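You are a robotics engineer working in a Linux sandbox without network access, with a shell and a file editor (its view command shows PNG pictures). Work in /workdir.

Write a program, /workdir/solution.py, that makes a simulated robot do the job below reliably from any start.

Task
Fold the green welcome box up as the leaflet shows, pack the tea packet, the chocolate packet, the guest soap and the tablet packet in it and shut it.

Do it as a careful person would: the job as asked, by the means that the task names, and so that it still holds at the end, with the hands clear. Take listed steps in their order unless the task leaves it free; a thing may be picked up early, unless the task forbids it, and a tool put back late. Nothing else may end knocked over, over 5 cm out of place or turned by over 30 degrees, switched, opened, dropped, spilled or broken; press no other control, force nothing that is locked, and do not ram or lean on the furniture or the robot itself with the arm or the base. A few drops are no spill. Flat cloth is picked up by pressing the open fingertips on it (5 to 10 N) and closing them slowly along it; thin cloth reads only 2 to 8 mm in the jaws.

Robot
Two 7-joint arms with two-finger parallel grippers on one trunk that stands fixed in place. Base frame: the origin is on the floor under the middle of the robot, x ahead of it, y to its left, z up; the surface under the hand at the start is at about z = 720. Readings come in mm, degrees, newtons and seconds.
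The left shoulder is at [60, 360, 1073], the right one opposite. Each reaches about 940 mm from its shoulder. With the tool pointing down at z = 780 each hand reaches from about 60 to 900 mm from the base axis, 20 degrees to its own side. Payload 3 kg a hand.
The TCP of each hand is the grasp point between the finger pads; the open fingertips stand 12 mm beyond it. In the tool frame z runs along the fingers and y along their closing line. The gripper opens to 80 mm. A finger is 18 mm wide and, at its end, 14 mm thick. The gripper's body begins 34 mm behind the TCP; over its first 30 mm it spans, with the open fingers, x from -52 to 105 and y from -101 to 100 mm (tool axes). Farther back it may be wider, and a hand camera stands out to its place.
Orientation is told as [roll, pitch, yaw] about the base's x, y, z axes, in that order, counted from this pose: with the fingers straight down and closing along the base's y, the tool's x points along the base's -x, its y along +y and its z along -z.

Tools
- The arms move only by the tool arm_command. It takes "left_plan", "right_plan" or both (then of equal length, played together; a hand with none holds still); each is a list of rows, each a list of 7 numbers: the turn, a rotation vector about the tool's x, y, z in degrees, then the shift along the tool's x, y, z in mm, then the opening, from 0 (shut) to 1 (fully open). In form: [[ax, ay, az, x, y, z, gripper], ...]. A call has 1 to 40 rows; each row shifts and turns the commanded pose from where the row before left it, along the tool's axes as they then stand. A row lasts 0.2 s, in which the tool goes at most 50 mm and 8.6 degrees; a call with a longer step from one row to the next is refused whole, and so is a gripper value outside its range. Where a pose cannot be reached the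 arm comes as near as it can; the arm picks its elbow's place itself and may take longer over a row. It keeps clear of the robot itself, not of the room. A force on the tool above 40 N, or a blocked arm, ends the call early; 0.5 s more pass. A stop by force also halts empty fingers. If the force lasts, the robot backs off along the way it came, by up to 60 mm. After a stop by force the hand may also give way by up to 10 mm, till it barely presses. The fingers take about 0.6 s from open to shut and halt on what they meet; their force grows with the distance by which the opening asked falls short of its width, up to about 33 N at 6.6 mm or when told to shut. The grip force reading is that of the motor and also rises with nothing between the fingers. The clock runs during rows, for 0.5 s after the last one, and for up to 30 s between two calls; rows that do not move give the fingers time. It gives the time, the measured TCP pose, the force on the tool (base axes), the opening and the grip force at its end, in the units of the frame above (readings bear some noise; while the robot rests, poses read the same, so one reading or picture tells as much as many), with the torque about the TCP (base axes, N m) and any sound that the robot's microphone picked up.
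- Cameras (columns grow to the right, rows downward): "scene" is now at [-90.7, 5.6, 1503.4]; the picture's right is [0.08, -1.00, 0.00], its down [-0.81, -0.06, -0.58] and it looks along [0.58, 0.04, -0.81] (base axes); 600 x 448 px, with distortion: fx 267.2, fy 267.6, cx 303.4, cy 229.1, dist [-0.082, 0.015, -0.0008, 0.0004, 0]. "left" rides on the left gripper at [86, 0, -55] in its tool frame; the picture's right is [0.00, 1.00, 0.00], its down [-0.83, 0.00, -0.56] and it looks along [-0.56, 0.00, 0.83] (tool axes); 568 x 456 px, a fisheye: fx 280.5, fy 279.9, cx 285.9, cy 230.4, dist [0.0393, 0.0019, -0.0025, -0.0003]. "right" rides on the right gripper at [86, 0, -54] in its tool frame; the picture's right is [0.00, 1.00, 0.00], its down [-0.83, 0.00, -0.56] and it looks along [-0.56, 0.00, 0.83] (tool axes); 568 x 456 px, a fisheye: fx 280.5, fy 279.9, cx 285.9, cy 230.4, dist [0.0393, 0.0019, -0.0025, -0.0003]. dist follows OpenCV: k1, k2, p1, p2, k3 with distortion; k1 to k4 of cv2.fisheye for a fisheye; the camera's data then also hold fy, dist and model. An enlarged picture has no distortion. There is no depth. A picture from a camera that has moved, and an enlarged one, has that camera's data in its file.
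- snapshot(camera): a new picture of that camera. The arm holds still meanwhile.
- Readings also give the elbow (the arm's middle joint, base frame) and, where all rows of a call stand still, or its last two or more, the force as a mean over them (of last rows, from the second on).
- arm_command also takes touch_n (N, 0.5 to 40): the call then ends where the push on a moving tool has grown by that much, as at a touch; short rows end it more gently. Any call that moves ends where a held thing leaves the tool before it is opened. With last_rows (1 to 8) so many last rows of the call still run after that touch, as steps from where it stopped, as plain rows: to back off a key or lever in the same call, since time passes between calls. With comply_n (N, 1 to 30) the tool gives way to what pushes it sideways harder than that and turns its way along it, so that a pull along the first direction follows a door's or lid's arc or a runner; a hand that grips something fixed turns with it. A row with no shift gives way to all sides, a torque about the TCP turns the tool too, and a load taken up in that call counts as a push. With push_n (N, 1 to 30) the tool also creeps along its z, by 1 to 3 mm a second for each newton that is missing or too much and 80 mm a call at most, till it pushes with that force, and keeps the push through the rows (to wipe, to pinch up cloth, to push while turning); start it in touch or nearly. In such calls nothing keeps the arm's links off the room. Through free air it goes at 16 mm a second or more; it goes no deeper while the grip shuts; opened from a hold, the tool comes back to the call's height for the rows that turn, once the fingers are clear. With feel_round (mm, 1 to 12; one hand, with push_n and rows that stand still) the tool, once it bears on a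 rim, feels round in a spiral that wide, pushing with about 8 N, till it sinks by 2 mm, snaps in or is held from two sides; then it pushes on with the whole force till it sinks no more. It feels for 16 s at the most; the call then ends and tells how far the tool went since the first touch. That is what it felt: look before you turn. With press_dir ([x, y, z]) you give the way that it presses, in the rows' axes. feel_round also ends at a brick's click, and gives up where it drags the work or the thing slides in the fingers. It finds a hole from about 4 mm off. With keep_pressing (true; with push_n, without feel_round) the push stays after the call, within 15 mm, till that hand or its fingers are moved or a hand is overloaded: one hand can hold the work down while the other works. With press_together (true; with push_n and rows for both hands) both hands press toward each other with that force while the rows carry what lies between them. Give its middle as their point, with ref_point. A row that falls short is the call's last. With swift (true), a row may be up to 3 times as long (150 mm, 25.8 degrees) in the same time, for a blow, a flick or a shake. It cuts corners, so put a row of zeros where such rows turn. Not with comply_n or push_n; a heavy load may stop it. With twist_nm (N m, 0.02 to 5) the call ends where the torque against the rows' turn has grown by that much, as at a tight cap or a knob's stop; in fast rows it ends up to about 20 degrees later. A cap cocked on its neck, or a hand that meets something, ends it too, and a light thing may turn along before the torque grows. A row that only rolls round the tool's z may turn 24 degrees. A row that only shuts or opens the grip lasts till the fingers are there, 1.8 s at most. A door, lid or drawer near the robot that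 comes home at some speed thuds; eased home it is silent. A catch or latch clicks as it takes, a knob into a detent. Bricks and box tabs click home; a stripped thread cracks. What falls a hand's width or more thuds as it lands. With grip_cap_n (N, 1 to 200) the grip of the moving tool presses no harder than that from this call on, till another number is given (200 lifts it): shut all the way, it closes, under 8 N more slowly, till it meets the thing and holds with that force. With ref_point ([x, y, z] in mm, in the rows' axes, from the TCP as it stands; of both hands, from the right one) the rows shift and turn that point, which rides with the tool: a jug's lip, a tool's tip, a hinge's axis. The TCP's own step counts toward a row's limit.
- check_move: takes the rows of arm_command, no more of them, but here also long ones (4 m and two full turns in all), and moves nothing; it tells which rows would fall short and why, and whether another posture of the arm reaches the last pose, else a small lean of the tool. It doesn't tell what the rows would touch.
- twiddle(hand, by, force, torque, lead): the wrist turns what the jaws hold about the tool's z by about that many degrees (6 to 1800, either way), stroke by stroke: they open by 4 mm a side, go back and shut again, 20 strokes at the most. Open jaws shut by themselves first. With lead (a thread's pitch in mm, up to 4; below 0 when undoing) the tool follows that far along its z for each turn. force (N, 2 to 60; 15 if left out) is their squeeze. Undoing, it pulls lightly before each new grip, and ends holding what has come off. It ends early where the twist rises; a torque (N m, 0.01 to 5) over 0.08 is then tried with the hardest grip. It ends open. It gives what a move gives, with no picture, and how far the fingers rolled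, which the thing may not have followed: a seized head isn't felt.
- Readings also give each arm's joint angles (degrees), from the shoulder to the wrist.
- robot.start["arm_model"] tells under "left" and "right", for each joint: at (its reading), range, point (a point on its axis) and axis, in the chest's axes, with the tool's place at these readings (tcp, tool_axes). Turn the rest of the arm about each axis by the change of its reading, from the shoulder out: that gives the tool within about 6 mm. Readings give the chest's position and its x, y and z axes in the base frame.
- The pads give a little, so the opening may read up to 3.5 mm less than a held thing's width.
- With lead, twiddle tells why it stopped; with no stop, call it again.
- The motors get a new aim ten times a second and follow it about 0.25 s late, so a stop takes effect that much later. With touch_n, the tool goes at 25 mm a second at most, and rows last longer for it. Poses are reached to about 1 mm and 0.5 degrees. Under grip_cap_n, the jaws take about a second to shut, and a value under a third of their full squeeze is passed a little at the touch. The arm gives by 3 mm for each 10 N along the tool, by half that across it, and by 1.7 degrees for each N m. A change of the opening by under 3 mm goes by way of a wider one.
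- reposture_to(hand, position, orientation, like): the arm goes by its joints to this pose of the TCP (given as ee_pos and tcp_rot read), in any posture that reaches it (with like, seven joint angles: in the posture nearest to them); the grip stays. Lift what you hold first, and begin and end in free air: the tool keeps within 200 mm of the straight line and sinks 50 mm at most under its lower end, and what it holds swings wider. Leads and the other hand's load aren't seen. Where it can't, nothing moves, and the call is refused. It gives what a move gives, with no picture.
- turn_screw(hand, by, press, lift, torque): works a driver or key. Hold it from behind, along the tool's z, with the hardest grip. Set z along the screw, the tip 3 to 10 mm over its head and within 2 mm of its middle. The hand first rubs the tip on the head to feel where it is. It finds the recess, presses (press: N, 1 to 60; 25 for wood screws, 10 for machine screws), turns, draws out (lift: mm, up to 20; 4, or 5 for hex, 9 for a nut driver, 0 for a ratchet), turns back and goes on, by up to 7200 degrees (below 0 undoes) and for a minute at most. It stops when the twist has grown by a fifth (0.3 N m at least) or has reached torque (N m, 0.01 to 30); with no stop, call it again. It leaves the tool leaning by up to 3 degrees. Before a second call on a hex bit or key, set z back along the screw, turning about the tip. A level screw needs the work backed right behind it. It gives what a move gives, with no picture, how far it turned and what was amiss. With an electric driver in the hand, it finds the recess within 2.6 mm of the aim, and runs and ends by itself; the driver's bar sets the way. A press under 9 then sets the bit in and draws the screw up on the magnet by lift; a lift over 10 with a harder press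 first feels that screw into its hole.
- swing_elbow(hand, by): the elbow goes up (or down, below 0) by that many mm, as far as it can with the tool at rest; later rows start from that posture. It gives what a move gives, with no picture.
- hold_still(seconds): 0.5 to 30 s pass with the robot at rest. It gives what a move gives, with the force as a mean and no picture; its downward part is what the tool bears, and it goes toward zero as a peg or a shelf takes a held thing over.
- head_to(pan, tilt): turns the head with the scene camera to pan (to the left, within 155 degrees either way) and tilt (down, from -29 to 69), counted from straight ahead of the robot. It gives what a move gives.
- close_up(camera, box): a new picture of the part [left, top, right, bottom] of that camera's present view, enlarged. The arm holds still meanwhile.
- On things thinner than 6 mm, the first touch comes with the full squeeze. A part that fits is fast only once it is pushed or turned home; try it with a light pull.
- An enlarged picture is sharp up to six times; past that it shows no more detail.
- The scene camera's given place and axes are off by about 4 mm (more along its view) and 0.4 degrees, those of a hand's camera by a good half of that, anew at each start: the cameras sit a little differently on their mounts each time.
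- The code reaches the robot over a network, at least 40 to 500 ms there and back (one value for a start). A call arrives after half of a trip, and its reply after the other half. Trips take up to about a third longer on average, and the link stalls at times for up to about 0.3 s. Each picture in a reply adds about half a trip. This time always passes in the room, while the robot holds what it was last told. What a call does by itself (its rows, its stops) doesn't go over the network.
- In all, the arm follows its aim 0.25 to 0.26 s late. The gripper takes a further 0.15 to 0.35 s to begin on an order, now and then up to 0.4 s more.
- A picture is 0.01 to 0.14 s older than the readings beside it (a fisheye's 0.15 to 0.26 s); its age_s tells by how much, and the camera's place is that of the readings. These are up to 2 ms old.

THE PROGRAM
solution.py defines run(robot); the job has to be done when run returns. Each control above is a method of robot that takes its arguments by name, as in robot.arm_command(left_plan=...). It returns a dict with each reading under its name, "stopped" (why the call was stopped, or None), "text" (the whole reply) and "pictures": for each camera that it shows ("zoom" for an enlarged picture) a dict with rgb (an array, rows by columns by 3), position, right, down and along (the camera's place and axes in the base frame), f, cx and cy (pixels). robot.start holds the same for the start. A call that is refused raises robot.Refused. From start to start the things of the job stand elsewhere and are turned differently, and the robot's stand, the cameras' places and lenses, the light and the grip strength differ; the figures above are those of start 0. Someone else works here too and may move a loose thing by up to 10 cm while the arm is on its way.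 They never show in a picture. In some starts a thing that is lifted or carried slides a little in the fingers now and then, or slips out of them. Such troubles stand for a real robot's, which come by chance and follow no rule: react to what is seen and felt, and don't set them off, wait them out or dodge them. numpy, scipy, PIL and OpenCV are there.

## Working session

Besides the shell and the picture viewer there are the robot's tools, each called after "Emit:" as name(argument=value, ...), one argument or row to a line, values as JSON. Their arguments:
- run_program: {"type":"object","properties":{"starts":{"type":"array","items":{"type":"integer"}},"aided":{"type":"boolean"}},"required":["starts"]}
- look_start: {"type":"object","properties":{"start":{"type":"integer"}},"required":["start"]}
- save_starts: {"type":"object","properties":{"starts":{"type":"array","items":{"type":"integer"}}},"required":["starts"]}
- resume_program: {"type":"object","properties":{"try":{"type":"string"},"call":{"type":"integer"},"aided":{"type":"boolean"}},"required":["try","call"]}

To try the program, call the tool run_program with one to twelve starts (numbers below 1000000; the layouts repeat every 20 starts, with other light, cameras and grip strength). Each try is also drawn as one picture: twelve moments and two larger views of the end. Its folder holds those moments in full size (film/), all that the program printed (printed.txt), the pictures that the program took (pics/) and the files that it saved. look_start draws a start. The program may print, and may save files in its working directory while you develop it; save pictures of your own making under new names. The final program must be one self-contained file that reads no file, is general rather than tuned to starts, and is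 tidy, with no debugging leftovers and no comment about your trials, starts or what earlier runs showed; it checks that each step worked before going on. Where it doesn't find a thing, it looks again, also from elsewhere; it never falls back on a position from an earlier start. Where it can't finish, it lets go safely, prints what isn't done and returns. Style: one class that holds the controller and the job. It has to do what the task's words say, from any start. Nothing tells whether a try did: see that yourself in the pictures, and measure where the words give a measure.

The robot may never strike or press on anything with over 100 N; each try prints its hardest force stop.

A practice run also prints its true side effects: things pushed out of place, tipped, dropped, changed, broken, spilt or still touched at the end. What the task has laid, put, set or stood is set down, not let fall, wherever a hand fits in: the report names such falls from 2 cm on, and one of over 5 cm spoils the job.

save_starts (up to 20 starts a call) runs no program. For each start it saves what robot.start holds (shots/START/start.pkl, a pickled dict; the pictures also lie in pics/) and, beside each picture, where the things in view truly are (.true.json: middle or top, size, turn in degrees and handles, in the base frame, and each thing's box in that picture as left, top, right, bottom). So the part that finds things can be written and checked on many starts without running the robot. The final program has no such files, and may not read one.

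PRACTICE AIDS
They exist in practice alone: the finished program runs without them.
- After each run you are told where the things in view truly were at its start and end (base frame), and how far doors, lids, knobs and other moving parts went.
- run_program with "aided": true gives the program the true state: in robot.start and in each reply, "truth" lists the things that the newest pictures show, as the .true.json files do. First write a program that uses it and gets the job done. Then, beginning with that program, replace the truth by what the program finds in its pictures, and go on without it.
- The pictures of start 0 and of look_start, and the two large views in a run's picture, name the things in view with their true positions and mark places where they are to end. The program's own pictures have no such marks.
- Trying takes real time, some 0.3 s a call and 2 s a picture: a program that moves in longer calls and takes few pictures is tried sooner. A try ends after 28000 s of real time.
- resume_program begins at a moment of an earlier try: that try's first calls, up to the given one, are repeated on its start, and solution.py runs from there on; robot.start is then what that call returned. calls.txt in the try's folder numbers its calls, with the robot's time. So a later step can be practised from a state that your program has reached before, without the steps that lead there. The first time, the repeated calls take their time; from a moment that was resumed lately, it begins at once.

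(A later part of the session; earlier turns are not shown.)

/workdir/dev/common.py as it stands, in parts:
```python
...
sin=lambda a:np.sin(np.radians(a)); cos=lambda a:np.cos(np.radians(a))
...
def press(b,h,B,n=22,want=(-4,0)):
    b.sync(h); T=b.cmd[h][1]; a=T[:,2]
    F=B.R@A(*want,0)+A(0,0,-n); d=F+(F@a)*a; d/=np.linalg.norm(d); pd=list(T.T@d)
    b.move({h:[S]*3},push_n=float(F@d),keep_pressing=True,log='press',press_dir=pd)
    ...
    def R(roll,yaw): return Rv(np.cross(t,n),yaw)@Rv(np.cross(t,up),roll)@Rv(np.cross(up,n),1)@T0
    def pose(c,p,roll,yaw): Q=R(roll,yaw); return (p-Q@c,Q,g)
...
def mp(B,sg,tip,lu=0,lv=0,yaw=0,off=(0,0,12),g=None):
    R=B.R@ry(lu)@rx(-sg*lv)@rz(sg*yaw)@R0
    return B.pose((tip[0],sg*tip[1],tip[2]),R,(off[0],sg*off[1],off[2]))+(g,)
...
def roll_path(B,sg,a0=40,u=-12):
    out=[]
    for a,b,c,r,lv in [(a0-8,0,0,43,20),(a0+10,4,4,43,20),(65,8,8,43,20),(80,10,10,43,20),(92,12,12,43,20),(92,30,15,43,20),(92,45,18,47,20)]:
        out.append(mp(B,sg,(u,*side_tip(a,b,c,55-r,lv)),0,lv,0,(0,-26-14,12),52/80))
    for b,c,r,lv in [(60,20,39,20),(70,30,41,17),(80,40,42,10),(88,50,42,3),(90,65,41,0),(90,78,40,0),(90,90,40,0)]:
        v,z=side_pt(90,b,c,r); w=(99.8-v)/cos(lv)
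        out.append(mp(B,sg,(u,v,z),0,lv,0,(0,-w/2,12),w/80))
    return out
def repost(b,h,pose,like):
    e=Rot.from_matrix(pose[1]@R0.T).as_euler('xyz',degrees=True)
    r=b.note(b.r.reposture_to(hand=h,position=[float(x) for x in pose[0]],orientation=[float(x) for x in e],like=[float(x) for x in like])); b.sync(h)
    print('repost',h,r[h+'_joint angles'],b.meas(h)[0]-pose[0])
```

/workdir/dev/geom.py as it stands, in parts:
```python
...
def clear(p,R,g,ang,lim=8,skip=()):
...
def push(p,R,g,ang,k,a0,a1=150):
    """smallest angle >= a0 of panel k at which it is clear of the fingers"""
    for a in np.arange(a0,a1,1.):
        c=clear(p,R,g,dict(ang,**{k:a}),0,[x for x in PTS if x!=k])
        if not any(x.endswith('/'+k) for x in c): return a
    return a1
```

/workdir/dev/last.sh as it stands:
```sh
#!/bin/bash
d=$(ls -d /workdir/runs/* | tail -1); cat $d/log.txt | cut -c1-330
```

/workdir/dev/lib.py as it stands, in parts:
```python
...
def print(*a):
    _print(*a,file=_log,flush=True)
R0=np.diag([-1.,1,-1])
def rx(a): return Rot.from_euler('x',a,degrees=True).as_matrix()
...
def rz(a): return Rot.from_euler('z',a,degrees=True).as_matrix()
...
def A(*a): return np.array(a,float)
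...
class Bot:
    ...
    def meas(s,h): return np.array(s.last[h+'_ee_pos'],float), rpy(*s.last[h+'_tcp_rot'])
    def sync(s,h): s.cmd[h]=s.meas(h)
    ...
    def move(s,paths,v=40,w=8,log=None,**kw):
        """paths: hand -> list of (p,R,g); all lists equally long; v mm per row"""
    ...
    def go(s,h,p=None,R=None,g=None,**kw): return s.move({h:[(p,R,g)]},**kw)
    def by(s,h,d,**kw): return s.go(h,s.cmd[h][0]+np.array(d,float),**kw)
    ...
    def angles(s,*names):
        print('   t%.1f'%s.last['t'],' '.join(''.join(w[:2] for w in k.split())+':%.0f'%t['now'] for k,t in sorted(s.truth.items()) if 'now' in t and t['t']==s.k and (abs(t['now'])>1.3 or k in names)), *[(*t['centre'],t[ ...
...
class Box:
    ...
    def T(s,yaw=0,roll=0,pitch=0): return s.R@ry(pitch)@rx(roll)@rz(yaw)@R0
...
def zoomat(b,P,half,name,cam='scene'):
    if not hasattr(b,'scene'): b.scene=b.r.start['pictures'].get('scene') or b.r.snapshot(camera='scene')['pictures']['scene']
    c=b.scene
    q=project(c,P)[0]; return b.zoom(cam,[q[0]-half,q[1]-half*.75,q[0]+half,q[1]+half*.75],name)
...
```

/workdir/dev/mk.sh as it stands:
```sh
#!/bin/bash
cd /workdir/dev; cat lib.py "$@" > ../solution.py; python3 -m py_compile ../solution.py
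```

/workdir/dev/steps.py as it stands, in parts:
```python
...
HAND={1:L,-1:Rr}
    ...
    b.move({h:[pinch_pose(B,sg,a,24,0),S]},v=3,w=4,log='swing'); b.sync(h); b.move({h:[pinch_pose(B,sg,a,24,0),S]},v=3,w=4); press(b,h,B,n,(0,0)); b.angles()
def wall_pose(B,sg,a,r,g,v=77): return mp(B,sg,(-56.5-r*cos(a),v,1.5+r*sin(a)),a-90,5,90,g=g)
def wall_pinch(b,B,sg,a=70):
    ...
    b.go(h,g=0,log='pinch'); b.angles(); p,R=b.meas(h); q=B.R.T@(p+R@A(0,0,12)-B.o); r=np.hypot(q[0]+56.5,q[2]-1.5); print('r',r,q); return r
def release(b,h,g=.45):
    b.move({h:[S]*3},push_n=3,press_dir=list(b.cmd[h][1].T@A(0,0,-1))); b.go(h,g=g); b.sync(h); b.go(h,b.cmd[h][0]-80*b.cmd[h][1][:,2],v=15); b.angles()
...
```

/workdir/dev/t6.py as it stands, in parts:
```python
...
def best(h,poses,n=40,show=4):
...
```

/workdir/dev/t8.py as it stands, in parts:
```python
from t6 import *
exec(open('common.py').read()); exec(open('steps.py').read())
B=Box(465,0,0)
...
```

```bash
cd /workdir/dev; ./last.sh | cut -c1-200
```

```text
repost right [41.0, 13.6, -24.4, 149.4, 66.0, 27.2, -44.7] [-0.5  0.   0.1]
t384.2 W8 r [457.2 -81.3 795.9] err[1.9 0.9 0.7] 0.5d F[ 0.9 -3.5  2.4] g48.8 
   t384.2 frwa:91 lebaea:74 lefrea:87 leouwa:38 lewato:8 ribaea:100 rifrea:90 riinwa:14 riouwa:90 riwato:64 (466.0, 0.0, 722.0, -89.0, 0)
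t386.6 W10 r [457.  -79.7 770.9] err[1.7 0.5 1. ] 0.5d F[ 0.5 -1.6  2.2] g45.9 
   t386.6 bawa:75 frwa:91 lebaea:74 lefrea:87 leouwa:38 lewato:8 ribaea:96 rifrea:90 riinwa:68 riouwa:90 riwato:53 (466.0, 0.0, 722.0, -89.0, 0)
t388.0 sq36 r [456.8 -83.1 769.6] err[0. 0. 0.] 0.0d F[-0.4  1.   3.1] g36.1 stopped in row 5 (right hand): the held thing left the tool; the commanded pose is now the
   t388.0 bawa:75 frwa:91 lebaea:74 lefrea:87 leouwa:38 lewato:8 ribaea:92 rifrea:90 riinwa:88 riouwa:90 riwato:47 (466.0, -1.0, 721.0, -90.0, 0)
t392.8 palm r [456.2 -84.3 763.2] err[0. 0. 0.] 0.0d F[-1.8 -4.   9.1] g32.1 
   t392.8 bawa:76 frwa:91 lebaea:74 lefrea:87 leouwa:38 lewato:8 ribaea:93 rifrea:90 riinwa:102 riouwa:90 riwato:43 (466.0, -1.0, 721.0, -90.0, 0)
   t397.3 bawa:77 frwa:83 lebaea:74 lefrea:77 leouwa:38 lewato:8 ribaea:91 rifrea:90 riinwa:108 riouwa:90 riwato:43 (466.0, 0.0, 721.0, -90.0, 0)
t398.1  l [411.4  83.8 824.2] err[  -0.2  -30.3 -112.9] 0.1d F[ 0.1 -0.3 -0.6] g36.3  left hand out of reach, approached as far as the arm can: row 1 (row 1: the arm would meet the other arm; short by
   t398.1 bawa:77 frwa:83 lebaea:74 lefrea:77 leouwa:38 lewato:8 ribaea:91 rifrea:90 riinwa:108 riouwa:90 riwato:44 (466.0, 0.0, 721.0, -90.0, 0)
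repost left [20.2, -8.5, -2.6, 139.4, -0.6, 49.2, 18.2] [-0.5 -0.1 -0.4]
t409.2 flap90 l [557.2  68.2 928.4] err[-0.2 -0.8  1.6] 0.4d F[ 1.3  0.3 -0.9] g0.0 
   t409.2 bawa:79 frwa:81 lebaea:74 li:6 ribaea:89 rifrea:89 riinwa:103 riouwa:89 riwato:50 tufl:1 (466.0, 1.0, 721.0, -90.0, 0)
[456.4 -83.6 751.6] 31.8
t410.4 flap70 l [537.6  68.4 928. ] err[ 0.2 -0.6  1.2] 0.4d F[ 0.2  0.3 -0.2] g0.0 
   t410.4 bawa:86 frwa:81 lebaea:78 li:4 ribaea:89 rifrea:89 riinwa:102 riouwa:88 riwato:52 tufl:2 (465.0, 1.0, 722.0, -90.0, 0)
[456.4 -83.7 751.5] 31.6
t411.7 flap54 l [521.8  69.  928. ] err[0.4 0.  1.2] 0.4d F[ 0.8 -0.2 -0.3] g0.0 
   t411.7 bawa:90 frwa:81 lebaea:84 li:5 ribaea:89 rifrea:89 riinwa:100 riouwa:88 riwato:54 tufl:2 (465.0, 1.0, 722.0, -90.0, 0)
[456.4 -83.6 751.4] 31.8
t412.8 flap44 l [512.7  68.5 928.4] err[ 1.3 -0.5  1.6] 0.4d F[ 1.8  1.  -0.3] g0.0 
   t412.8 bawa:91 frwa:81 lebaea:86 li:7 ribaea:89 rifrea:89 riinwa:100 riouwa:88 riwato:54 tufl:2 (465.0, 1.0, 722.0, -90.0, 0)
[456.4 -83.7 751.4] 31.9
t416.1 palm r [456.2 -83.7 751.3] err[0. 0. 0.] 0.0d F[-0.6  0.  17.8] g31.9 
   t416.1 bawa:91 frwa:81 lebaea:86 li:7 ribaea:89 rifrea:89 riinwa:98 riouwa:88 riwato:56 tufl:2 (465.0, 1.0, 722.0, -89.0, 0)
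   t418.5 bawa:82 frwa:81 lefrea:76 ribaea:89 rifrea:89 riinwa:96 riouwa:88 riwato:61 tufl:2 (466.0, 2.0, 725.0, -90.0, 2)
t421.3  l [ 400.7   85.7 1003.6] err[ 38.5  16.7 227. ] 4.4d F[-0.4  0.2 -0.3] g0.0  left hand out of reach, approached as far as the arm can: row 7 (row 7: the arm would meet the other arm; short by 
   t421.3 bawa:82 frwa:81 lebaea:74 lefrea:76 ribaea:89 rifrea:89 riinwa:94 riouwa:88 riwato:63 tufl:2 (467.0, 2.0, 725.0, -90.0, 2)
t424.3 front-74 l [400.8  85.6 998.5] err[ 12.6  16.6 221.9] 4.4d F[-1.2 -0.5  0.5] g0.0  left hand out of reach, approached as far as the arm can: row 2 (row 2: the arm would meet the other arm; shor
   t424.3 bawa:82 frwa:81 lebaea:74 lefrea:76 ribaea:89 rifrea:89 riinwa:94 riouwa:88 riwato:64 tufl:2 (467.0, 3.0, 725.0, -90.0, 2)
[455.9 -84.1 750.7] 29.7
t425.5 front-69 l [404.7  85.8 997.4] err[ 11.5  16.8 220.8] 4.4d F[ 0.1 -0.1 -0.1] g0.0 
   t425.5 bawa:82 frwa:81 lebaea:74 lefrea:76 ribaea:89 rifrea:89 riinwa:93 riouwa:88 riwato:64 tufl:2 (467.0, 3.0, 725.0, -91.0, 2)
[455.8 -84.1 750.7] 29.7
t426.6 front-66 l [408.1  85.  997.6] err[ 11.9  16.  221. ] 4.4d F[ 1.  -0.1  0.5] g0.0 
   t426.6 bawa:82 frwa:81 lebaea:74 lefrea:76 ribaea:89 rifrea:89 riinwa:93 riouwa:88 riwato:64 tufl:2 (467.0, 3.0, 725.0, -91.0, 2)
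[455.8 -84.  750.6] 29.6
t427.6 front-64 l [409.7  85.1 996.8] err[ 11.5  16.1 220.2] 4.4d F[0.3 0.3 1. ] g0.0 
   t427.6 bawa:82 frwa:81 lebaea:74 lefrea:76 ribaea:89 rifrea:89 riinwa:93 riouwa:88 riwato:64 tufl:2 (467.0, 3.0, 725.0, -91.0, 2)
[455.8 -84.  750.6] 29.6
t430.8 palm r [455.6 -85.1 749.4] err[0. 0. 0.] 0.0d F[ 1.6 -0.5 22.1] g29.2 
   t430.8 bawa:82 frwa:82 lebaea:74 lefrea:76 ribaea:89 rifrea:89 riinwa:86 riouwa:89 riwato:73 tufl:2 (467.0, 3.0, 727.0, -91.0, 4)
t432.0  l [400.1  85.3 997.2] err[ 31.9  16.3 220.6] 4.3d F[-0.1  0.2 -0.1] g0.0  left hand out of reach, approached as far as the arm can: row 1 (row 1: the arm would meet the other arm; short by 20.
   t435.1 bawa:82 frwa:82 lefrea:76 ribaea:89 rifrea:89 riinwa:91 riouwa:88 riwato:64 (465.0, 0.0, 721.0, -90.0, 0)
   t436.7 bawa:81 frwa:81 ribaea:89 rifrea:89 riinwa:90 riouwa:88 riwato:58 tufl:2 (463.0, -15.0, 754.0, -90.0, 19)
```

```bash
cd /workdir/dev; python3 - <<'E'
s=open('steps.py').read()
a=s.index('def wall_pose'); z=s.index('def release')
s=s[:a]+'''def wall_pose(B,sg,a,r,g,v=73): return mp(B,sg,(-56.5-r*cos(a),v,1.5+r*sin(a)),a-90,15,90,g=g)
def wall_pinch(b,B,sg,a=70):
    h=HAND[sg]; b.go(h,g=.45); repost(b,h,wall_pose(B,sg,a,115,.45,75),[-35,35,68,150,-102,35,-152])
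    b.move({h:[wall_pose(B,sg,a,26,.45,68),S]},v=15); b.sync(h); b.move({h:[wall_pose(B,sg,a,26,.45,68),S]},v=15)
    b.go(h,g=.09); b.move({h:[wall_pose(B,sg,a,21,.09,70),wall_pose(B,sg,a,21,.09,76),S]},v=2,log='hook'); b.angles()
    b.move({h:[wall_pose(B,sg,a,21,.09,74.5),wall_pose(B,sg,a,10,.09,74.5)]},v=1,touch_n=2,log='palm'); b.angles()
    b.go(h,g=0,log='pinch'); b.angles(); p,R=b.meas(h); q=B.R.T@(p+R@A(0,0,12)-B.o); r=np.hypot(q[0]+56.5,q[2]-1.5); print('r',r,q); return r,q[1]*sg
'''+s[z:]
s+='''def brace(b,B,sg,r,v):
    H,P=HAND[sg],HAND[-sg]
    b.move({H:[wall_pose(B,sg,84,r,0,v),S]},v=3,w=4,log='swing'); b.angles()
    b.go(P,g=0); repost(b,P,mp(B,-sg,(60,200,260)),[20,15,10,130,0,40,20])
    b.move({P:[mp(B,-sg,(160,50,260)),mp(B,-sg,(160,50,190))]}); b.move({P:[mp(B,-sg,(52,50,195)),S]},v=15); b.angles()
    b.move({H:[wall_pose(B,sg,93.5,r,0,v),S,S]},v=3,w=3,log='swing'); b.angles(); print(b.last[H+'_wrist_torque'])
    press(b,H,B,14,(0,0)); b.angles(); print(b.last[H+'_wrist_torque'])
    b.move({P:[mp(B,-sg,(100,50,195))]},v=8); b.angles(); b.move({P:[mp(B,-sg,(110,50,260)),mp(B,-sg,(0,200,260))]}); b.angles(); print(b.last[H+'_wrist_torque'])
def roll3(b,B,sg):
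    P=HAND[sg]; W=roll_path(B,sg,45,-10)
    b.go(P,g=W[0][2]); repost(b,P,(W[0][0]+A(0,15*sg,30),W[0][1]),[39,22,-20,144,76,27,-52])
    b.move({P:W[:1]},v=15); b.sync(P)
    for i,j in ((1,8),(8,11),(11,14)):
        r=b.move({P:[w for w in W[i:j]]+[S]},v=10,log=f'W{j}'); b.angles()
    b.move({P:[S]*8},push_n=15,log='palm'); b.angles()
    b.move({P:[S]*8},push_n=25,log='palm'); b.angles()
    b.move({P:[S]*3},push_n=3); b.go(P,g=.6); b.angles(); b.by(P,[0,0,70]); b.angles()
'''
open('steps.py','w').write(s)
E
cat > e41.py <<'E'
def run(robot):
    b=Bot(robot); B=Box(465.3,-1,0); sg=-1; P=Rr; H=L
    release(b,H)
    r,v=wall_pinch(b,B,1,76); t=b.truth['green welcome box']['centre']; dy=t[1]-B.o[1]; B=Box(465.3,t[1],0); v-=dy
    brace(b,B,1,r,v)
    if b.truth['back wall']['now']>85: roll3(b,B,sg)
    zoomat(b,B.P(0,0,30),60,'end')
E
./mk.sh common.py steps.py e41.py
```

```text
(no output)
```

Emit:
resume_program(
  try="057_start0",
  call=183,
  aided=true,
)

```text
start 0: the program ran to its end; ended at 429 s after 33 calls; force stops 0; side effects: wb box front is still touched; wb box left back ear is still touched; picture: runs/059_start0/film.png
truly, at the start (base frame, mm): green welcome box middle [365.0, 25.0, 721.0], turned -89.0 degrees; tea packet middle [620.0, 201.0, 731.0], turned 140.0 degrees; green welcome box inside top [369.0, 25.0, 723.0], turned -89.0 degrees; chocolate packet middle [545.0, 311.0, 728.0], turned -176.0 degrees; guest soap middle [633.0, -224.0, 729.0], turned -53.0 degrees; tablet packet middle [533.0, -238.0, 729.0], turned 161.0 degrees; green welcome box right lid wing middle [539.0, -80.0, 721.0], turned to 0.0 degrees (shut 90.0, open 0.0); green welcome box right back ear middle [453.0, -93.0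, 721.0], turned to 0.0 degrees (shut 90.0, open 0.0); welcome box leaflet middle [800.0, -64.0, 853.0], turned -91.0 degrees; green welcome box right inner wall middle [370.0, -169.0, 721.0], turned to 0.0 degrees (shut 90.0, open 0.0); green welcome box left back ear middle [447.0, 147.0, 721.0], turned to 0.0 degrees (shut 90.0, open 0.0); green welcome box right wall top middle [369.0, -136.0, 721.0], turned to 0.0 degrees (shut 90.0, open 0.0); green welcome box left lid wing middle [533.0, 138.0, 721.0], turned to 0.0 degrees (shut 90.0, open 0.0); green welcome box left inner wall middle [360.0, 218.0, 721.0], turned to 0.0 degrees (shut 90.0, open 0.0); green welcome box left wall top middle [361.0, 185.0, 721.0], turned to 0.0 degrees (shut 90.0, open 0.0); green welcome box right outer wall middle [368.0, -103.0, 721.0], turned to -0.0 degrees (shut 90.0, open 0.0)
truly, at the end (base frame, mm): green welcome box middle [468.0, 0.0, 722.0], turned -90.0 degrees; green welcome box inside top [472.0, 0.0, 723.0], turned -90.0 degrees; guest soap middle [633.0, -224.0, 729.0], turned -53.0 degrees; tablet packet middle [549.0, -246.0, 729.0], turned 156.0 degrees; green welcome box left front ear middle [437.0, 96.0, 749.0], turned to 86.6 degrees (shut 90.0, open 0.0); green welcome box right wall top middle [469.0, -95.0, 781.0], turned to 79.9 degrees (shut 90.0, open 0.0); green welcome box right lid wing middle [524.0, -108.0, 836.0], turned to 0.1 degrees (shut 90.0, open 0.0); green welcome box left outer wall middle [468.0, 123.0, 739.0], turned to 35.0 degrees (shut 90.0, open 0.0); green welcome box front wall middle [412.0, 0.0, 751.0], turned to 91.2 degrees (shut 90.0, open 0.0); green welcome box right inner wall middle [469.0, -91.0, 753.0], turned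 to 99.3 degrees (shut 90.0, open 0.0); green welcome box right outer wall middle [469.0, -99.0, 751.0], turned to 89.6 degrees (shut 90.0, open 0.0); green welcome box left back ear middle [500.0, 96.0, 750.0], turned to 86.9 degrees (shut 90.0, open 0.0); green welcome box lid middle [524.0, 0.0, 835.0], turned to 1.2 degrees (shut 90.0, open 0.0); green welcome box left inner wall middle [468.0, 173.0, 780.0], turned to 1.2 degrees (shut 90.0, open 0.0); green welcome box back wall middle [525.0, 0.0, 751.0], turned to 89.9 degrees (shut 90.0, open 0.0); green welcome box tuck flap middle [521.0, 0.0, 916.0], turned to 1.4 degrees (shut 90.0, open 0.0)
truly, parts that move: green welcome box right lid wing turns from 90 (shut) to 0 (open) degrees: 0 at the start, 0 to 0.1 on the way, 0.1 at the end; green welcome box right back ear turns from 90 (shut) to 0 (open) degrees: 0 at the start, 0 to 90 on the way, 89.5 at the end; green welcome box right inner wall turns from 90 (shut) to 0 (open) degrees: 0 at the start, 0 to 100.5 on the way, 99.3 at the end; green welcome box left back ear turns from 90 (shut) to 0 (open) degrees: 0 at the start, 0 to 86.9 on the way, 86.9 at the end; green welcome box right wall top turns from 90 (shut) to 0 (open) degrees: 0 at the start, 0 to 99.4 on the way, 79.9 at the end; green welcome box left lid wing turns from 90 (shut) to 0 (open) degrees: 0 at the start, -9.9 to 0 on the way, -1.3 at the end; green welcome box left inner wall turns from 90 (shut) to 0 (open) degrees: 0 at the start, 0 to 1.3 on the way, 1.2 at the end; green welcome box left wall top turns from 90 (shut) to 0 (open) degrees: 0 at the start, 0 to 0 on the way, 0 at the end
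```

```bash
cd /workdir/dev; ./last.sh | cut -c1-200
```

```text
   t377.2 bawa:78 frwa:80 lebaea:74 lefrea:77 leouwa:38 rifrea:77 tufl:2 (465.0, 0.0, 721.0, -90.0, 0)
repost left [-44.2, 32.6, 69.2, 150.8, -98.0, 19.9, -159.9] [-0.3 -0.3  0.5]
t386.1 hook l [401.   76.6 754.2] err[ 0.1 -1.5  1.1] 0.2d F[-0.4 -0.8  0. ] g6.9 
   t386.1 bawa:78 frwa:78 lebaea:74 lefrea:76 leouwa:38 ribaea:77 rifrea:77 (465.0, 0.0, 721.0, -90.0, 0)
t388.4 palm l [401.7  75.6 749.2] err[0. 0. 0.] 0.0d F[0.1 0.8 0.1] g6.9 stopped in row 9 (left hand): F changed by as much as was asked; the c
   t388.4 bawa:78 frwa:78 lebaea:74 lefrea:76 leouwa:38 ribaea:77 rifrea:77 (465.0, -1.0, 721.0, -90.0, 0)
t389.6 pinch l [401.7  75.6 749.2] err[0. 0. 0.] 0.0d F[0.5 0.1 0.4] g3.0 
   t389.6 bawa:77 frwa:76 lebaea:74 lefrea:76 leouwa:38 ribaea:77 rifrea:77 (465.0, 0.0, 721.0, -90.0, 0)
r 17.00142999763379 [-60.8  73.5  17.9]
t390.9 swing l [405.8  75.9 750. ] err[-0.   0.3  0.1] 0.2d F[-0.2 -0.7  0.6] g3.0 
   t390.9 bawa:76 frwa:84 lebaea:74 lefrea:78 leouwa:38 ribaea:77 rifrea:78 (465.0, 0.0, 722.0, -90.0, 0)
repost right [13.0, -3.3, 5.9, 135.1, 0.4, 48.4, 18.7] [ 0.8  0.3 -0.4]
   t397.4 bawa:90 frwa:84 lebaea:86 lefrea:78 leouwa:37 li:6 rifrea:78 tufl:2 (465.0, 0.0, 722.0, -90.0, 0)
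t399.3 swing l [410.5  76.8 750.8] err[-0.   1.2  0.8] 1.5d F[-2.1  0.4  1.6] g2.5 
   t399.3 bawa:90 frwa:91 lebaea:85 lefrea:86 leliwi:-10 leouwa:36 li:6 rifrea:86 tufl:4 (465.0, 0.0, 722.0, -91.0, 1)
[0.09, -0.77, -0.29]
t400.5 press l [410.6  76.4 749.9] err[0. 0. 0.] 0.0d F[-4.3  3.2 13.7] g2.5 
   t400.5 bawa:90 frwa:91 lebaea:85 lefrea:86 leliwi:-9 leouwa:35 li:6 rifrea:86 tufl:4 (465.0, -1.0, 721.0, -91.0, 0)
[0.22, -1.0, -0.3]
   t402.4 bawa:90 frwa:91 lebaea:86 lefrea:86 leouwa:35 li:1 rifrea:86 tufl:2 (467.0, -1.0, 722.0, -90.0, 0)
   t405.2 bawa:90 frwa:91 lebaea:86 lefrea:86 leouwa:35 ribaea:85 rifrea:87 (467.0, -1.0, 722.0, -90.0, 0)
[0.35, -0.92, -0.05]
repost right [41.2, 13.6, -24.5, 149.4, 66.3, 27.0, -44.7] [-0.2  0.1  0.3]
t416.4 W8 r [455.6 -81.6 796.8] err[ 0.3 -0.4  1.6] 0.5d F[-0.5 -3.3  3.2] g48.7 
   t416.4 frwa:91 lebaea:86 lefrea:87 leouwa:35 ribaea:90 rifrea:90 riinwa:10 riouwa:90 riwato:66 (467.0, -1.0, 721.0, -90.0, 0)
t418.4 W11 r [456.1 -81.2 763.2] err[0.8 0.5 1.6] 0.4d F[ 0.7 -3.7  3.1] g37.2 
   t418.4 bawa:90 frwa:91 lebaea:87 lefrea:87 leouwa:35 ribaea:90 rifrea:90 riinwa:36 riouwa:90 riwato:99 (468.0, 0.0, 721.0, -90.0, 0)
t419.8 W14 r [457.  -89.8 760. ] err[1.7 5.1 7.4] 1.1d F[-2.   5.5 15. ] g18.8 
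   t419.8 bawa:90 frwa:91 lebaea:87 lefrea:87 leouwa:35 ribaea:90 rifrea:90 riinwa:74 riouwa:89 riwato:90 (468.0, 1.0, 721.0, -90.0, 0)
t422.1 palm r [457.  -90.1 760. ] err[0. 0. 0.] 0.0d F[-1.9  5.  15.5] g18.4 
   t422.1 bawa:90 frwa:91 lebaea:87 lefrea:87 leouwa:35 ribaea:89 rifrea:90 riinwa:75 riouwa:89 riwato:89 (468.0, 1.0, 721.0, -90.0, 0)
t424.3 palm r [457.1 -90.3 760. ] err[0. 0. 0.] 0.0d F[-3.3  3.5 24.2] g18.4 
   t424.3 bawa:90 frwa:91 lebaea:87 lefrea:87 leouwa:35 ribaea:89 rifrea:90 riinwa:76 riouwa:89 riwato:88 (468.0, 1.0, 721.0, -90.0, 0)
t426.3  r [456.3 -95.  760.1] err[0. 0. 0.] 0.0d F[ 0.3  0.8 -1.1] g9.5 stopped in row 3 (right hand): the held thing left the tool; the commanded pose is now the heard: click, click
   t427.8 frwa:91 lebaea:87 lefrea:87 leouwa:35 ribaea:90 rifrea:90 riinwa:99 riouwa:90 riwato:80 (468.0, 0.0, 722.0, -90.0, 0)
   t428.8 frwa:91 lebaea:87 lefrea:87 leouwa:35 ribaea:90 rifrea:90 riinwa:99 riouwa:90 riwato:80 (468.0, 0.0, 722.0, -90.0, 0)
```

```bash
cd /workdir/dev; tail -3 ../runs/059_start0/calls.txt; cat >> steps.py <<'E'
def wing_pose(B,sg,e,rho,z=116,lv=62,yaw=-90,w=40,turn=0):
    R=B.R@rz(sg*turn)@rx(-sg*lv)@rz(sg*yaw)@R0; k=-np.sign(yaw)
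    y=w/2+(14 if e>90+turn else 0)
    return B.pose((56.5-rho*sin(e)+1.5*cos(e),sg*(87+rho*cos(e)+1.5*sin(e)),z),R,(-9*k,sg*k*y,12))+(w/80,)
WINGP=[(-25,40,0),(0,36,0),(20,36,0),(40,36,4),(60,36,10),(80,36,16),(100,36,22),(110,37,26),(120,28,28),(134,28,28)]
E
cat > t11.py <<'E'
from t6 import *
import geom
exec(open('common.py').read()); exec(open('steps.py').read())
B=Box(465,0,0)
for yaw in (-90,90):
  P=[wing_pose(B,1,e,r,yaw=yaw,turn=t) for e,r,t in WINGP]
  best(L,P,120,5)
  for (p,R,g),(e,r,t) in zip(P,WINGP):
    for lid in (0,):
      ang=dict(front=88,back=88,lid=lid+2,feL=90,beL=90,oL=90,tL=80,iL=100); a=geom.push(p-A(465,0,0),R,g,ang,'wL',max(0,e-20)); print(e,a,geom.clear(p-A(465,0,0),R,g,dict(ang,wL=a),12))
E
python3 t11.py
```

```text
214 428.8 s arm_command
215 428.9 s snapshot
216 429.1 s close_up
margin 24 travel 51 [  14.   25.   -3.  133.   89.   62. -155.] [  23.   18.    6.  145.  140.   47. -169.] elbow [ 263.  316. 1325.] sv 0.41
margin 24 travel 51 [  12.   25.   -2.  133.   88.   61. -155.] [  21.   18.    7.  145.  140.   47. -169.] elbow [ 263.  318. 1325.] sv 0.41
margin 24 travel 51 [  12.   25.   -1.  133.   88.   61. -155.] [  21.   18.    8.  145.  140.   47. -170.] elbow [ 264.  320. 1325.] sv 0.40
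margin 24 travel 52 [   9.   25.    1.  133.   88.   60. -155.] [  18.   18.   10.  145.  140.   46. -170.] elbow [ 264.  325. 1325.] sv 0.40
margin 24 travel 49 [  24.   25.  -14.  133.   91.   65. -155.] [  34.   18.   -4.  146.  140.   49. -167.] elbow [ 259.  294. 1324.] sv 0.42
-25 0.0 {}
0 4.0 {'tip+/wL': 0.5, 'shank+/wL': 5.4}
20 23.0 {'tip+/wL': 0.4, 'shank+/wL': 9.0}
40 41.0 {'tip+/wL': 0.2, 'shank+/wL': 10.9}
60 60.0 {'tip+/wL': 0.3}
80 79.0 {'tip+/wL': 0.2}
100 99.0 {'tip+/wL': 0.4}
110 108.0 {'tip+/wL': 0.1}
120 118.0 {'tip+/wL': 0.3}
134 130.0 {'tip+/wL': 0.2}
margin 24 travel 50 [ 18.  25.  -8. 133.  90.  63.  25.] [ 27.  18.   2. 145. 140.  48.  12.] elbow [ 261.  307. 1325.] sv 0.41
margin 24 travel 51 [ 13.  25.  -3. 133.  89.  61.  25.] [ 22.  18.   6. 145. 140.  47.  11.] elbow [ 263.  317. 1325.] sv 0.41
margin 24 travel 51 [ 12.  25.  -1. 133.  88.  61.  25.] [ 21.  18.   8. 145. 140.  47.  10.] elbow [ 264.  320. 1325.] sv 0.40
margin 24 travel 49 [ 21.  25. -11. 133.  90.  64.  25.] [ 30.  18.  -1. 145. 140.  48.  13.] elbow [ 260.  300. 1324.] sv 0.41
margin 24 travel 51 [ 11.  25.  -1. 133.  88.  61.  25.] [ 20.  18.   8. 145. 140.  47.  10.] elbow [ 264.  321. 1325.] sv 0.40
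-25 0.0 {}
0 4.0 {'tip-/wL': 0.5, 'shank-/wL': 5.4}
20 23.0 {'tip-/wL': 0.4, 'shank-/wL': 9.0}
40 41.0 {'tip-/wL': 0.2, 'shank-/wL': 10.9}
60 60.0 {'tip-/wL': 0.3}
80 79.0 {'tip-/wL': 0.2}
100 99.0 {'tip-/wL': 0.4}
110 108.0 {'tip-/wL': 0.1}
120 118.0 {'tip-/wL': 0.3}
134 130.0 {'tip-/wL': 0.2}
```

```bash
cd /workdir; ls; ls dev; cat dev/lib.py
```

```text
__pycache__
all.png
dev
pics
runs
shots
solution.py
start0
cat.py
common.py
e1.py
e10.py
e11.py
e12.py
e13.py
e14.py
e15.py
e16.py
e17.py
e18.py
e19.py
e2.py
e20.py
e21.py
e22.py
e23.py
e24.py
e25.py
e26.py
e27.py
e28.py
e29.py
e3.py
e30.py
e31.py
e32.py
e33.py
e34.py
e35.py
e36.py
e37.py
e38.py
e39.py
e4.py
e40.py
e41.py
e5.py
e6.py
e7.py
e8.py
e9.py
geo.py
geom.py
kin.py
last.sh
lib.py
mk.sh
ov.py
poses.npy
rect.npy
rect.py
sheet.py
steps.py
t1.py
t10.py
t11.py
t2.py
t3.py
t4.py
t5.py
t6.py
t7.py
t8.py
t9.py
import numpy as np, pickle, cv2
from PIL import Image
from scipy.spatial.transform import Rotation as Rot, Slerp
np.set_printoptions(precision=1,suppress=True,linewidth=200)
_log=open('log.txt','w') if __name__!='lib' else None
_print=print
def print(*a):
    _print(*a,file=_log,flush=True)
R0=np.diag([-1.,1,-1])
def rx(a): return Rot.from_euler('x',a,degrees=True).as_matrix()
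def ry(a): return Rot.from_euler('y',a,degrees=True).as_matrix()
def rz(a): return Rot.from_euler('z',a,degrees=True).as_matrix()
def rpy(r,p,y): return rz(y)@ry(p)@rx(r)@R0
def A(*a): return np.array(a,float)
L,Rr='left','right'
class Bot:
    def __init__(s,robot):
        s.r=robot; s.last=robot.start; s.cmd={}; s.g={}; s.n=0; s.k=0; s.truth={}
        for h in (L,Rr):
            s.sync(h); s.g[h]=min(1,max(0,s.last[h+'_grip_width']/80))
            if s.g[h]<.02: s.g[h]=0
        s.note(robot.start)
    def note(s,r):
        if 'left_ee_pos' in r: s.last=r
        s.k+=1
        for t in r.get('truth',[]) or []: s.truth[t['name'].replace('green welcome box ','')]=dict(t,t=s.k)
        return r
    def meas(s,h): return np.array(s.last[h+'_ee_pos'],float), rpy(*s.last[h+'_tcp_rot'])
    def sync(s,h): s.cmd[h]=s.meas(h)
    def F(s,h): return np.array(s.last[h+'_force'])
    def move(s,paths,v=40,w=8,log=None,**kw):
        """paths: hand -> list of (p,R,g); all lists equally long; v mm per row"""
        rows={h:[] for h in paths}; cur={h:s.cmd[h]+(s.g[h],) for h in paths}; poses={h:[] for h in paths}
        for k in range(max(len(p) for p in paths.values())):
            n=1; tg={}
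            for h in paths:
                p,R,g=paths[h][min(k,len(paths[h])-1)]
                p0,Ra,g0=cur[h]
                p=p0 if p is None else np.array(p,float); R=Ra if R is None else R; g=g0 if g is None else g
                tg[h]=(p,R,g)
                n=max(n,int(np.ceil(np.linalg.norm(p-p0)/v-1e-6)),int(np.ceil(np.degrees(Rot.from_matrix(Ra.T@R).magnitude())/w-1e-6)))
            for h in paths:
                p0,Ra,g0=cur[h]; p,R,g=tg[h]; rv=Rot.from_matrix(Ra.T@R).as_rotvec()/n
                Rk=Ra
                for i in range(n):
                    rows[h].append([float(x) for x in (*np.degrees(rv),*(Rk.T@(p-p0)/n),g0+(g-g0)*(i+1)/n)])
                    rows[h][-1][6]=min(1.,max(0.,rows[h][-1][6]))
                    Rk=Rk@Rot.from_rotvec(rv).as_matrix(); poses[h].append((p0+(p-p0)*(i+1)/n,Rk))
                cur[h]=tg[h]
        N=len(next(iter(rows.values())))
        for i in range(0,N,40):
            r=s.note(s.r.arm_command(**{h+'_plan':rows[h][i:i+40] for h in paths},**kw))
            for h in paths:
                j=min(N,i+40)-1; s.cmd[h]=poses[h][j]; s.g[h]=rows[h][j][6]
            if r['stopped'] or 'push_n' in kw or 'comply_n' in kw:
                for h in paths: s.sync(h)
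            if r['stopped']: break
        extra=[l for l in r['text'].split('\n') if l and not l.startswith(('stops so','t:','left_','right_','chest','head pan','left joints','right joints'))]
        if log is not None or extra or r['stopped']:
            print('t%.1f'%r['t'],log or '',*[f"{h[0]} {s.meas(h)[0]} err{s.meas(h)[0]-s.cmd[h][0]} {np.degrees(Rot.from_matrix(s.cmd[h][1].T@s.meas(h)[1]).magnitude()):.1f}d F{s.F(h)} g{r[h+'_grip_width']}" for h in paths],(r['stopped'] or '')[:90].replace('the force on the tool','F'),*[e[:200] for e in extra if e!=r['stopped']])
        return r
    def go(s,h,p=None,R=None,g=None,**kw): return s.move({h:[(p,R,g)]},**kw)
    def by(s,h,d,**kw): return s.go(h,s.cmd[h][0]+np.array(d,float),**kw)
    def keep(s,r,key,name):
        s.n+=1; p=r['pictures'][key]
        pickle.dump(dict(p,truth=r.get('truth')),open(f'{s.n:02d}_{name}.pkl','wb')); Image.fromarray(p['rgb']).save(f'{s.n:02d}_{name}.png'); return p
    def snap(s,cam,name): return s.keep(s.note(s.r.snapshot(camera=cam)),cam,name)
    def zoom(s,cam,box,name): return s.keep(s.note(s.r.close_up(camera=cam,box=[int(b) for b in box])),'zoom',name)
    def angles(s,*names):
        print('   t%.1f'%s.last['t'],' '.join(''.join(w[:2] for w in k.split())+':%.0f'%t['now'] for k,t in sorted(s.truth.items()) if 'now' in t and t['t']==s.k and (abs(t['now'])>1.3 or k in names)), *[(*t['centre'],t['yaw'],t['tilt']) for k,t in s.truth.items() if k=='green welcome box' and t['t']==s.k])
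def project(c,P):
    P=np.atleast_2d(P)-c['position']; x=P@c['right']; y=P@c['down']; z=P@c['along']
    m=c.get('model')
    if m=='fisheye':
        r=np.hypot(x,y); th=np.arctan2(r,z); k=c['dist']; d=th*(1+k[0]*th**2+k[1]*th**4+k[2]*th**6+k[3]*th**8)/np.maximum(r,1e-9); x,y=x*d,y*d
    else:
        x,y=x/z,y/z
        if m=='radial':
            k1,k2,p1,p2,k3=c['dist']; r2=x*x+y*y; d=1+k1*r2+k2*r2**2+k3*r2**3
            x,y=x*d+2*p1*x*y+p2*(r2+2*x*x),y*d+p1*(r2+2*y*y)+2*p2*x*y
    return np.c_[c['f']*x+c['cx'],c.get('fy',c['f'])*y+c['cy']]
def lookat(campos,target,up=(0,0,1)):
    """tool pose whose camera stands at campos and looks at target"""
    al=np.array(target,float)-campos; al/=np.linalg.norm(al)
    dn=np.array(up,float); dn=dn-al*(dn@al); dn/=np.linalg.norm(dn); rt=np.cross(dn,al)
    C=np.array([[0,1,0],[-.8269,0,-.5625],[-.5625,0,.8269]]).T
    R=np.c_[rt,dn,al]@C.T; R=Rot.from_matrix(R).as_matrix()
    return np.array(campos,float)-R@A(86,0,-55),R

class Box:
    def __init__(s,x,y,yaw): s.o=A(x,y,720); s.R=rz(yaw); s.yaw=yaw
    def P(s,u,v,z): return s.o+s.R@A(u,v,z)
    def T(s,yaw=0,roll=0,pitch=0): return s.R@ry(pitch)@rx(roll)@rz(yaw)@R0
    def pose(s,tip,R,off=(0,0,12)): return s.P(*tip)-R@np.array(off,float),R
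def zoomat(b,P,half,name,cam='scene'):
    if not hasattr(b,'scene'): b.scene=b.r.start['pictures'].get('scene') or b.r.snapshot(camera='scene')['pictures']['scene']
    c=b.scene
    q=project(c,P)[0]; return b.zoom(cam,[q[0]-half,q[1]-half*.75,q[0]+half,q[1]+half*.75],name)
def truebox(b):
    g=[t for k,t in b.truth.items() if 'axis' in t and k in('left outer wall','right outer wall') and t['t']==b.k]
    t=b.truth['green welcome box']; yaw=t['yaw']+90
    return Box(t['centre'][0],t['centre'][1],yaw)
def still(b,h,n=4,log='still'):
    b.move({h:[(None,None,None)]*n}); r=b.last
    print(log,'L',A(*r.get('left_mean force',[0])),'R',A(*r.get('right_mean force',[0])),b.meas(h)[0],'err',b.meas(h)[0]-b.cmd[h][0],'g',r[h+'_grip_width'])
```

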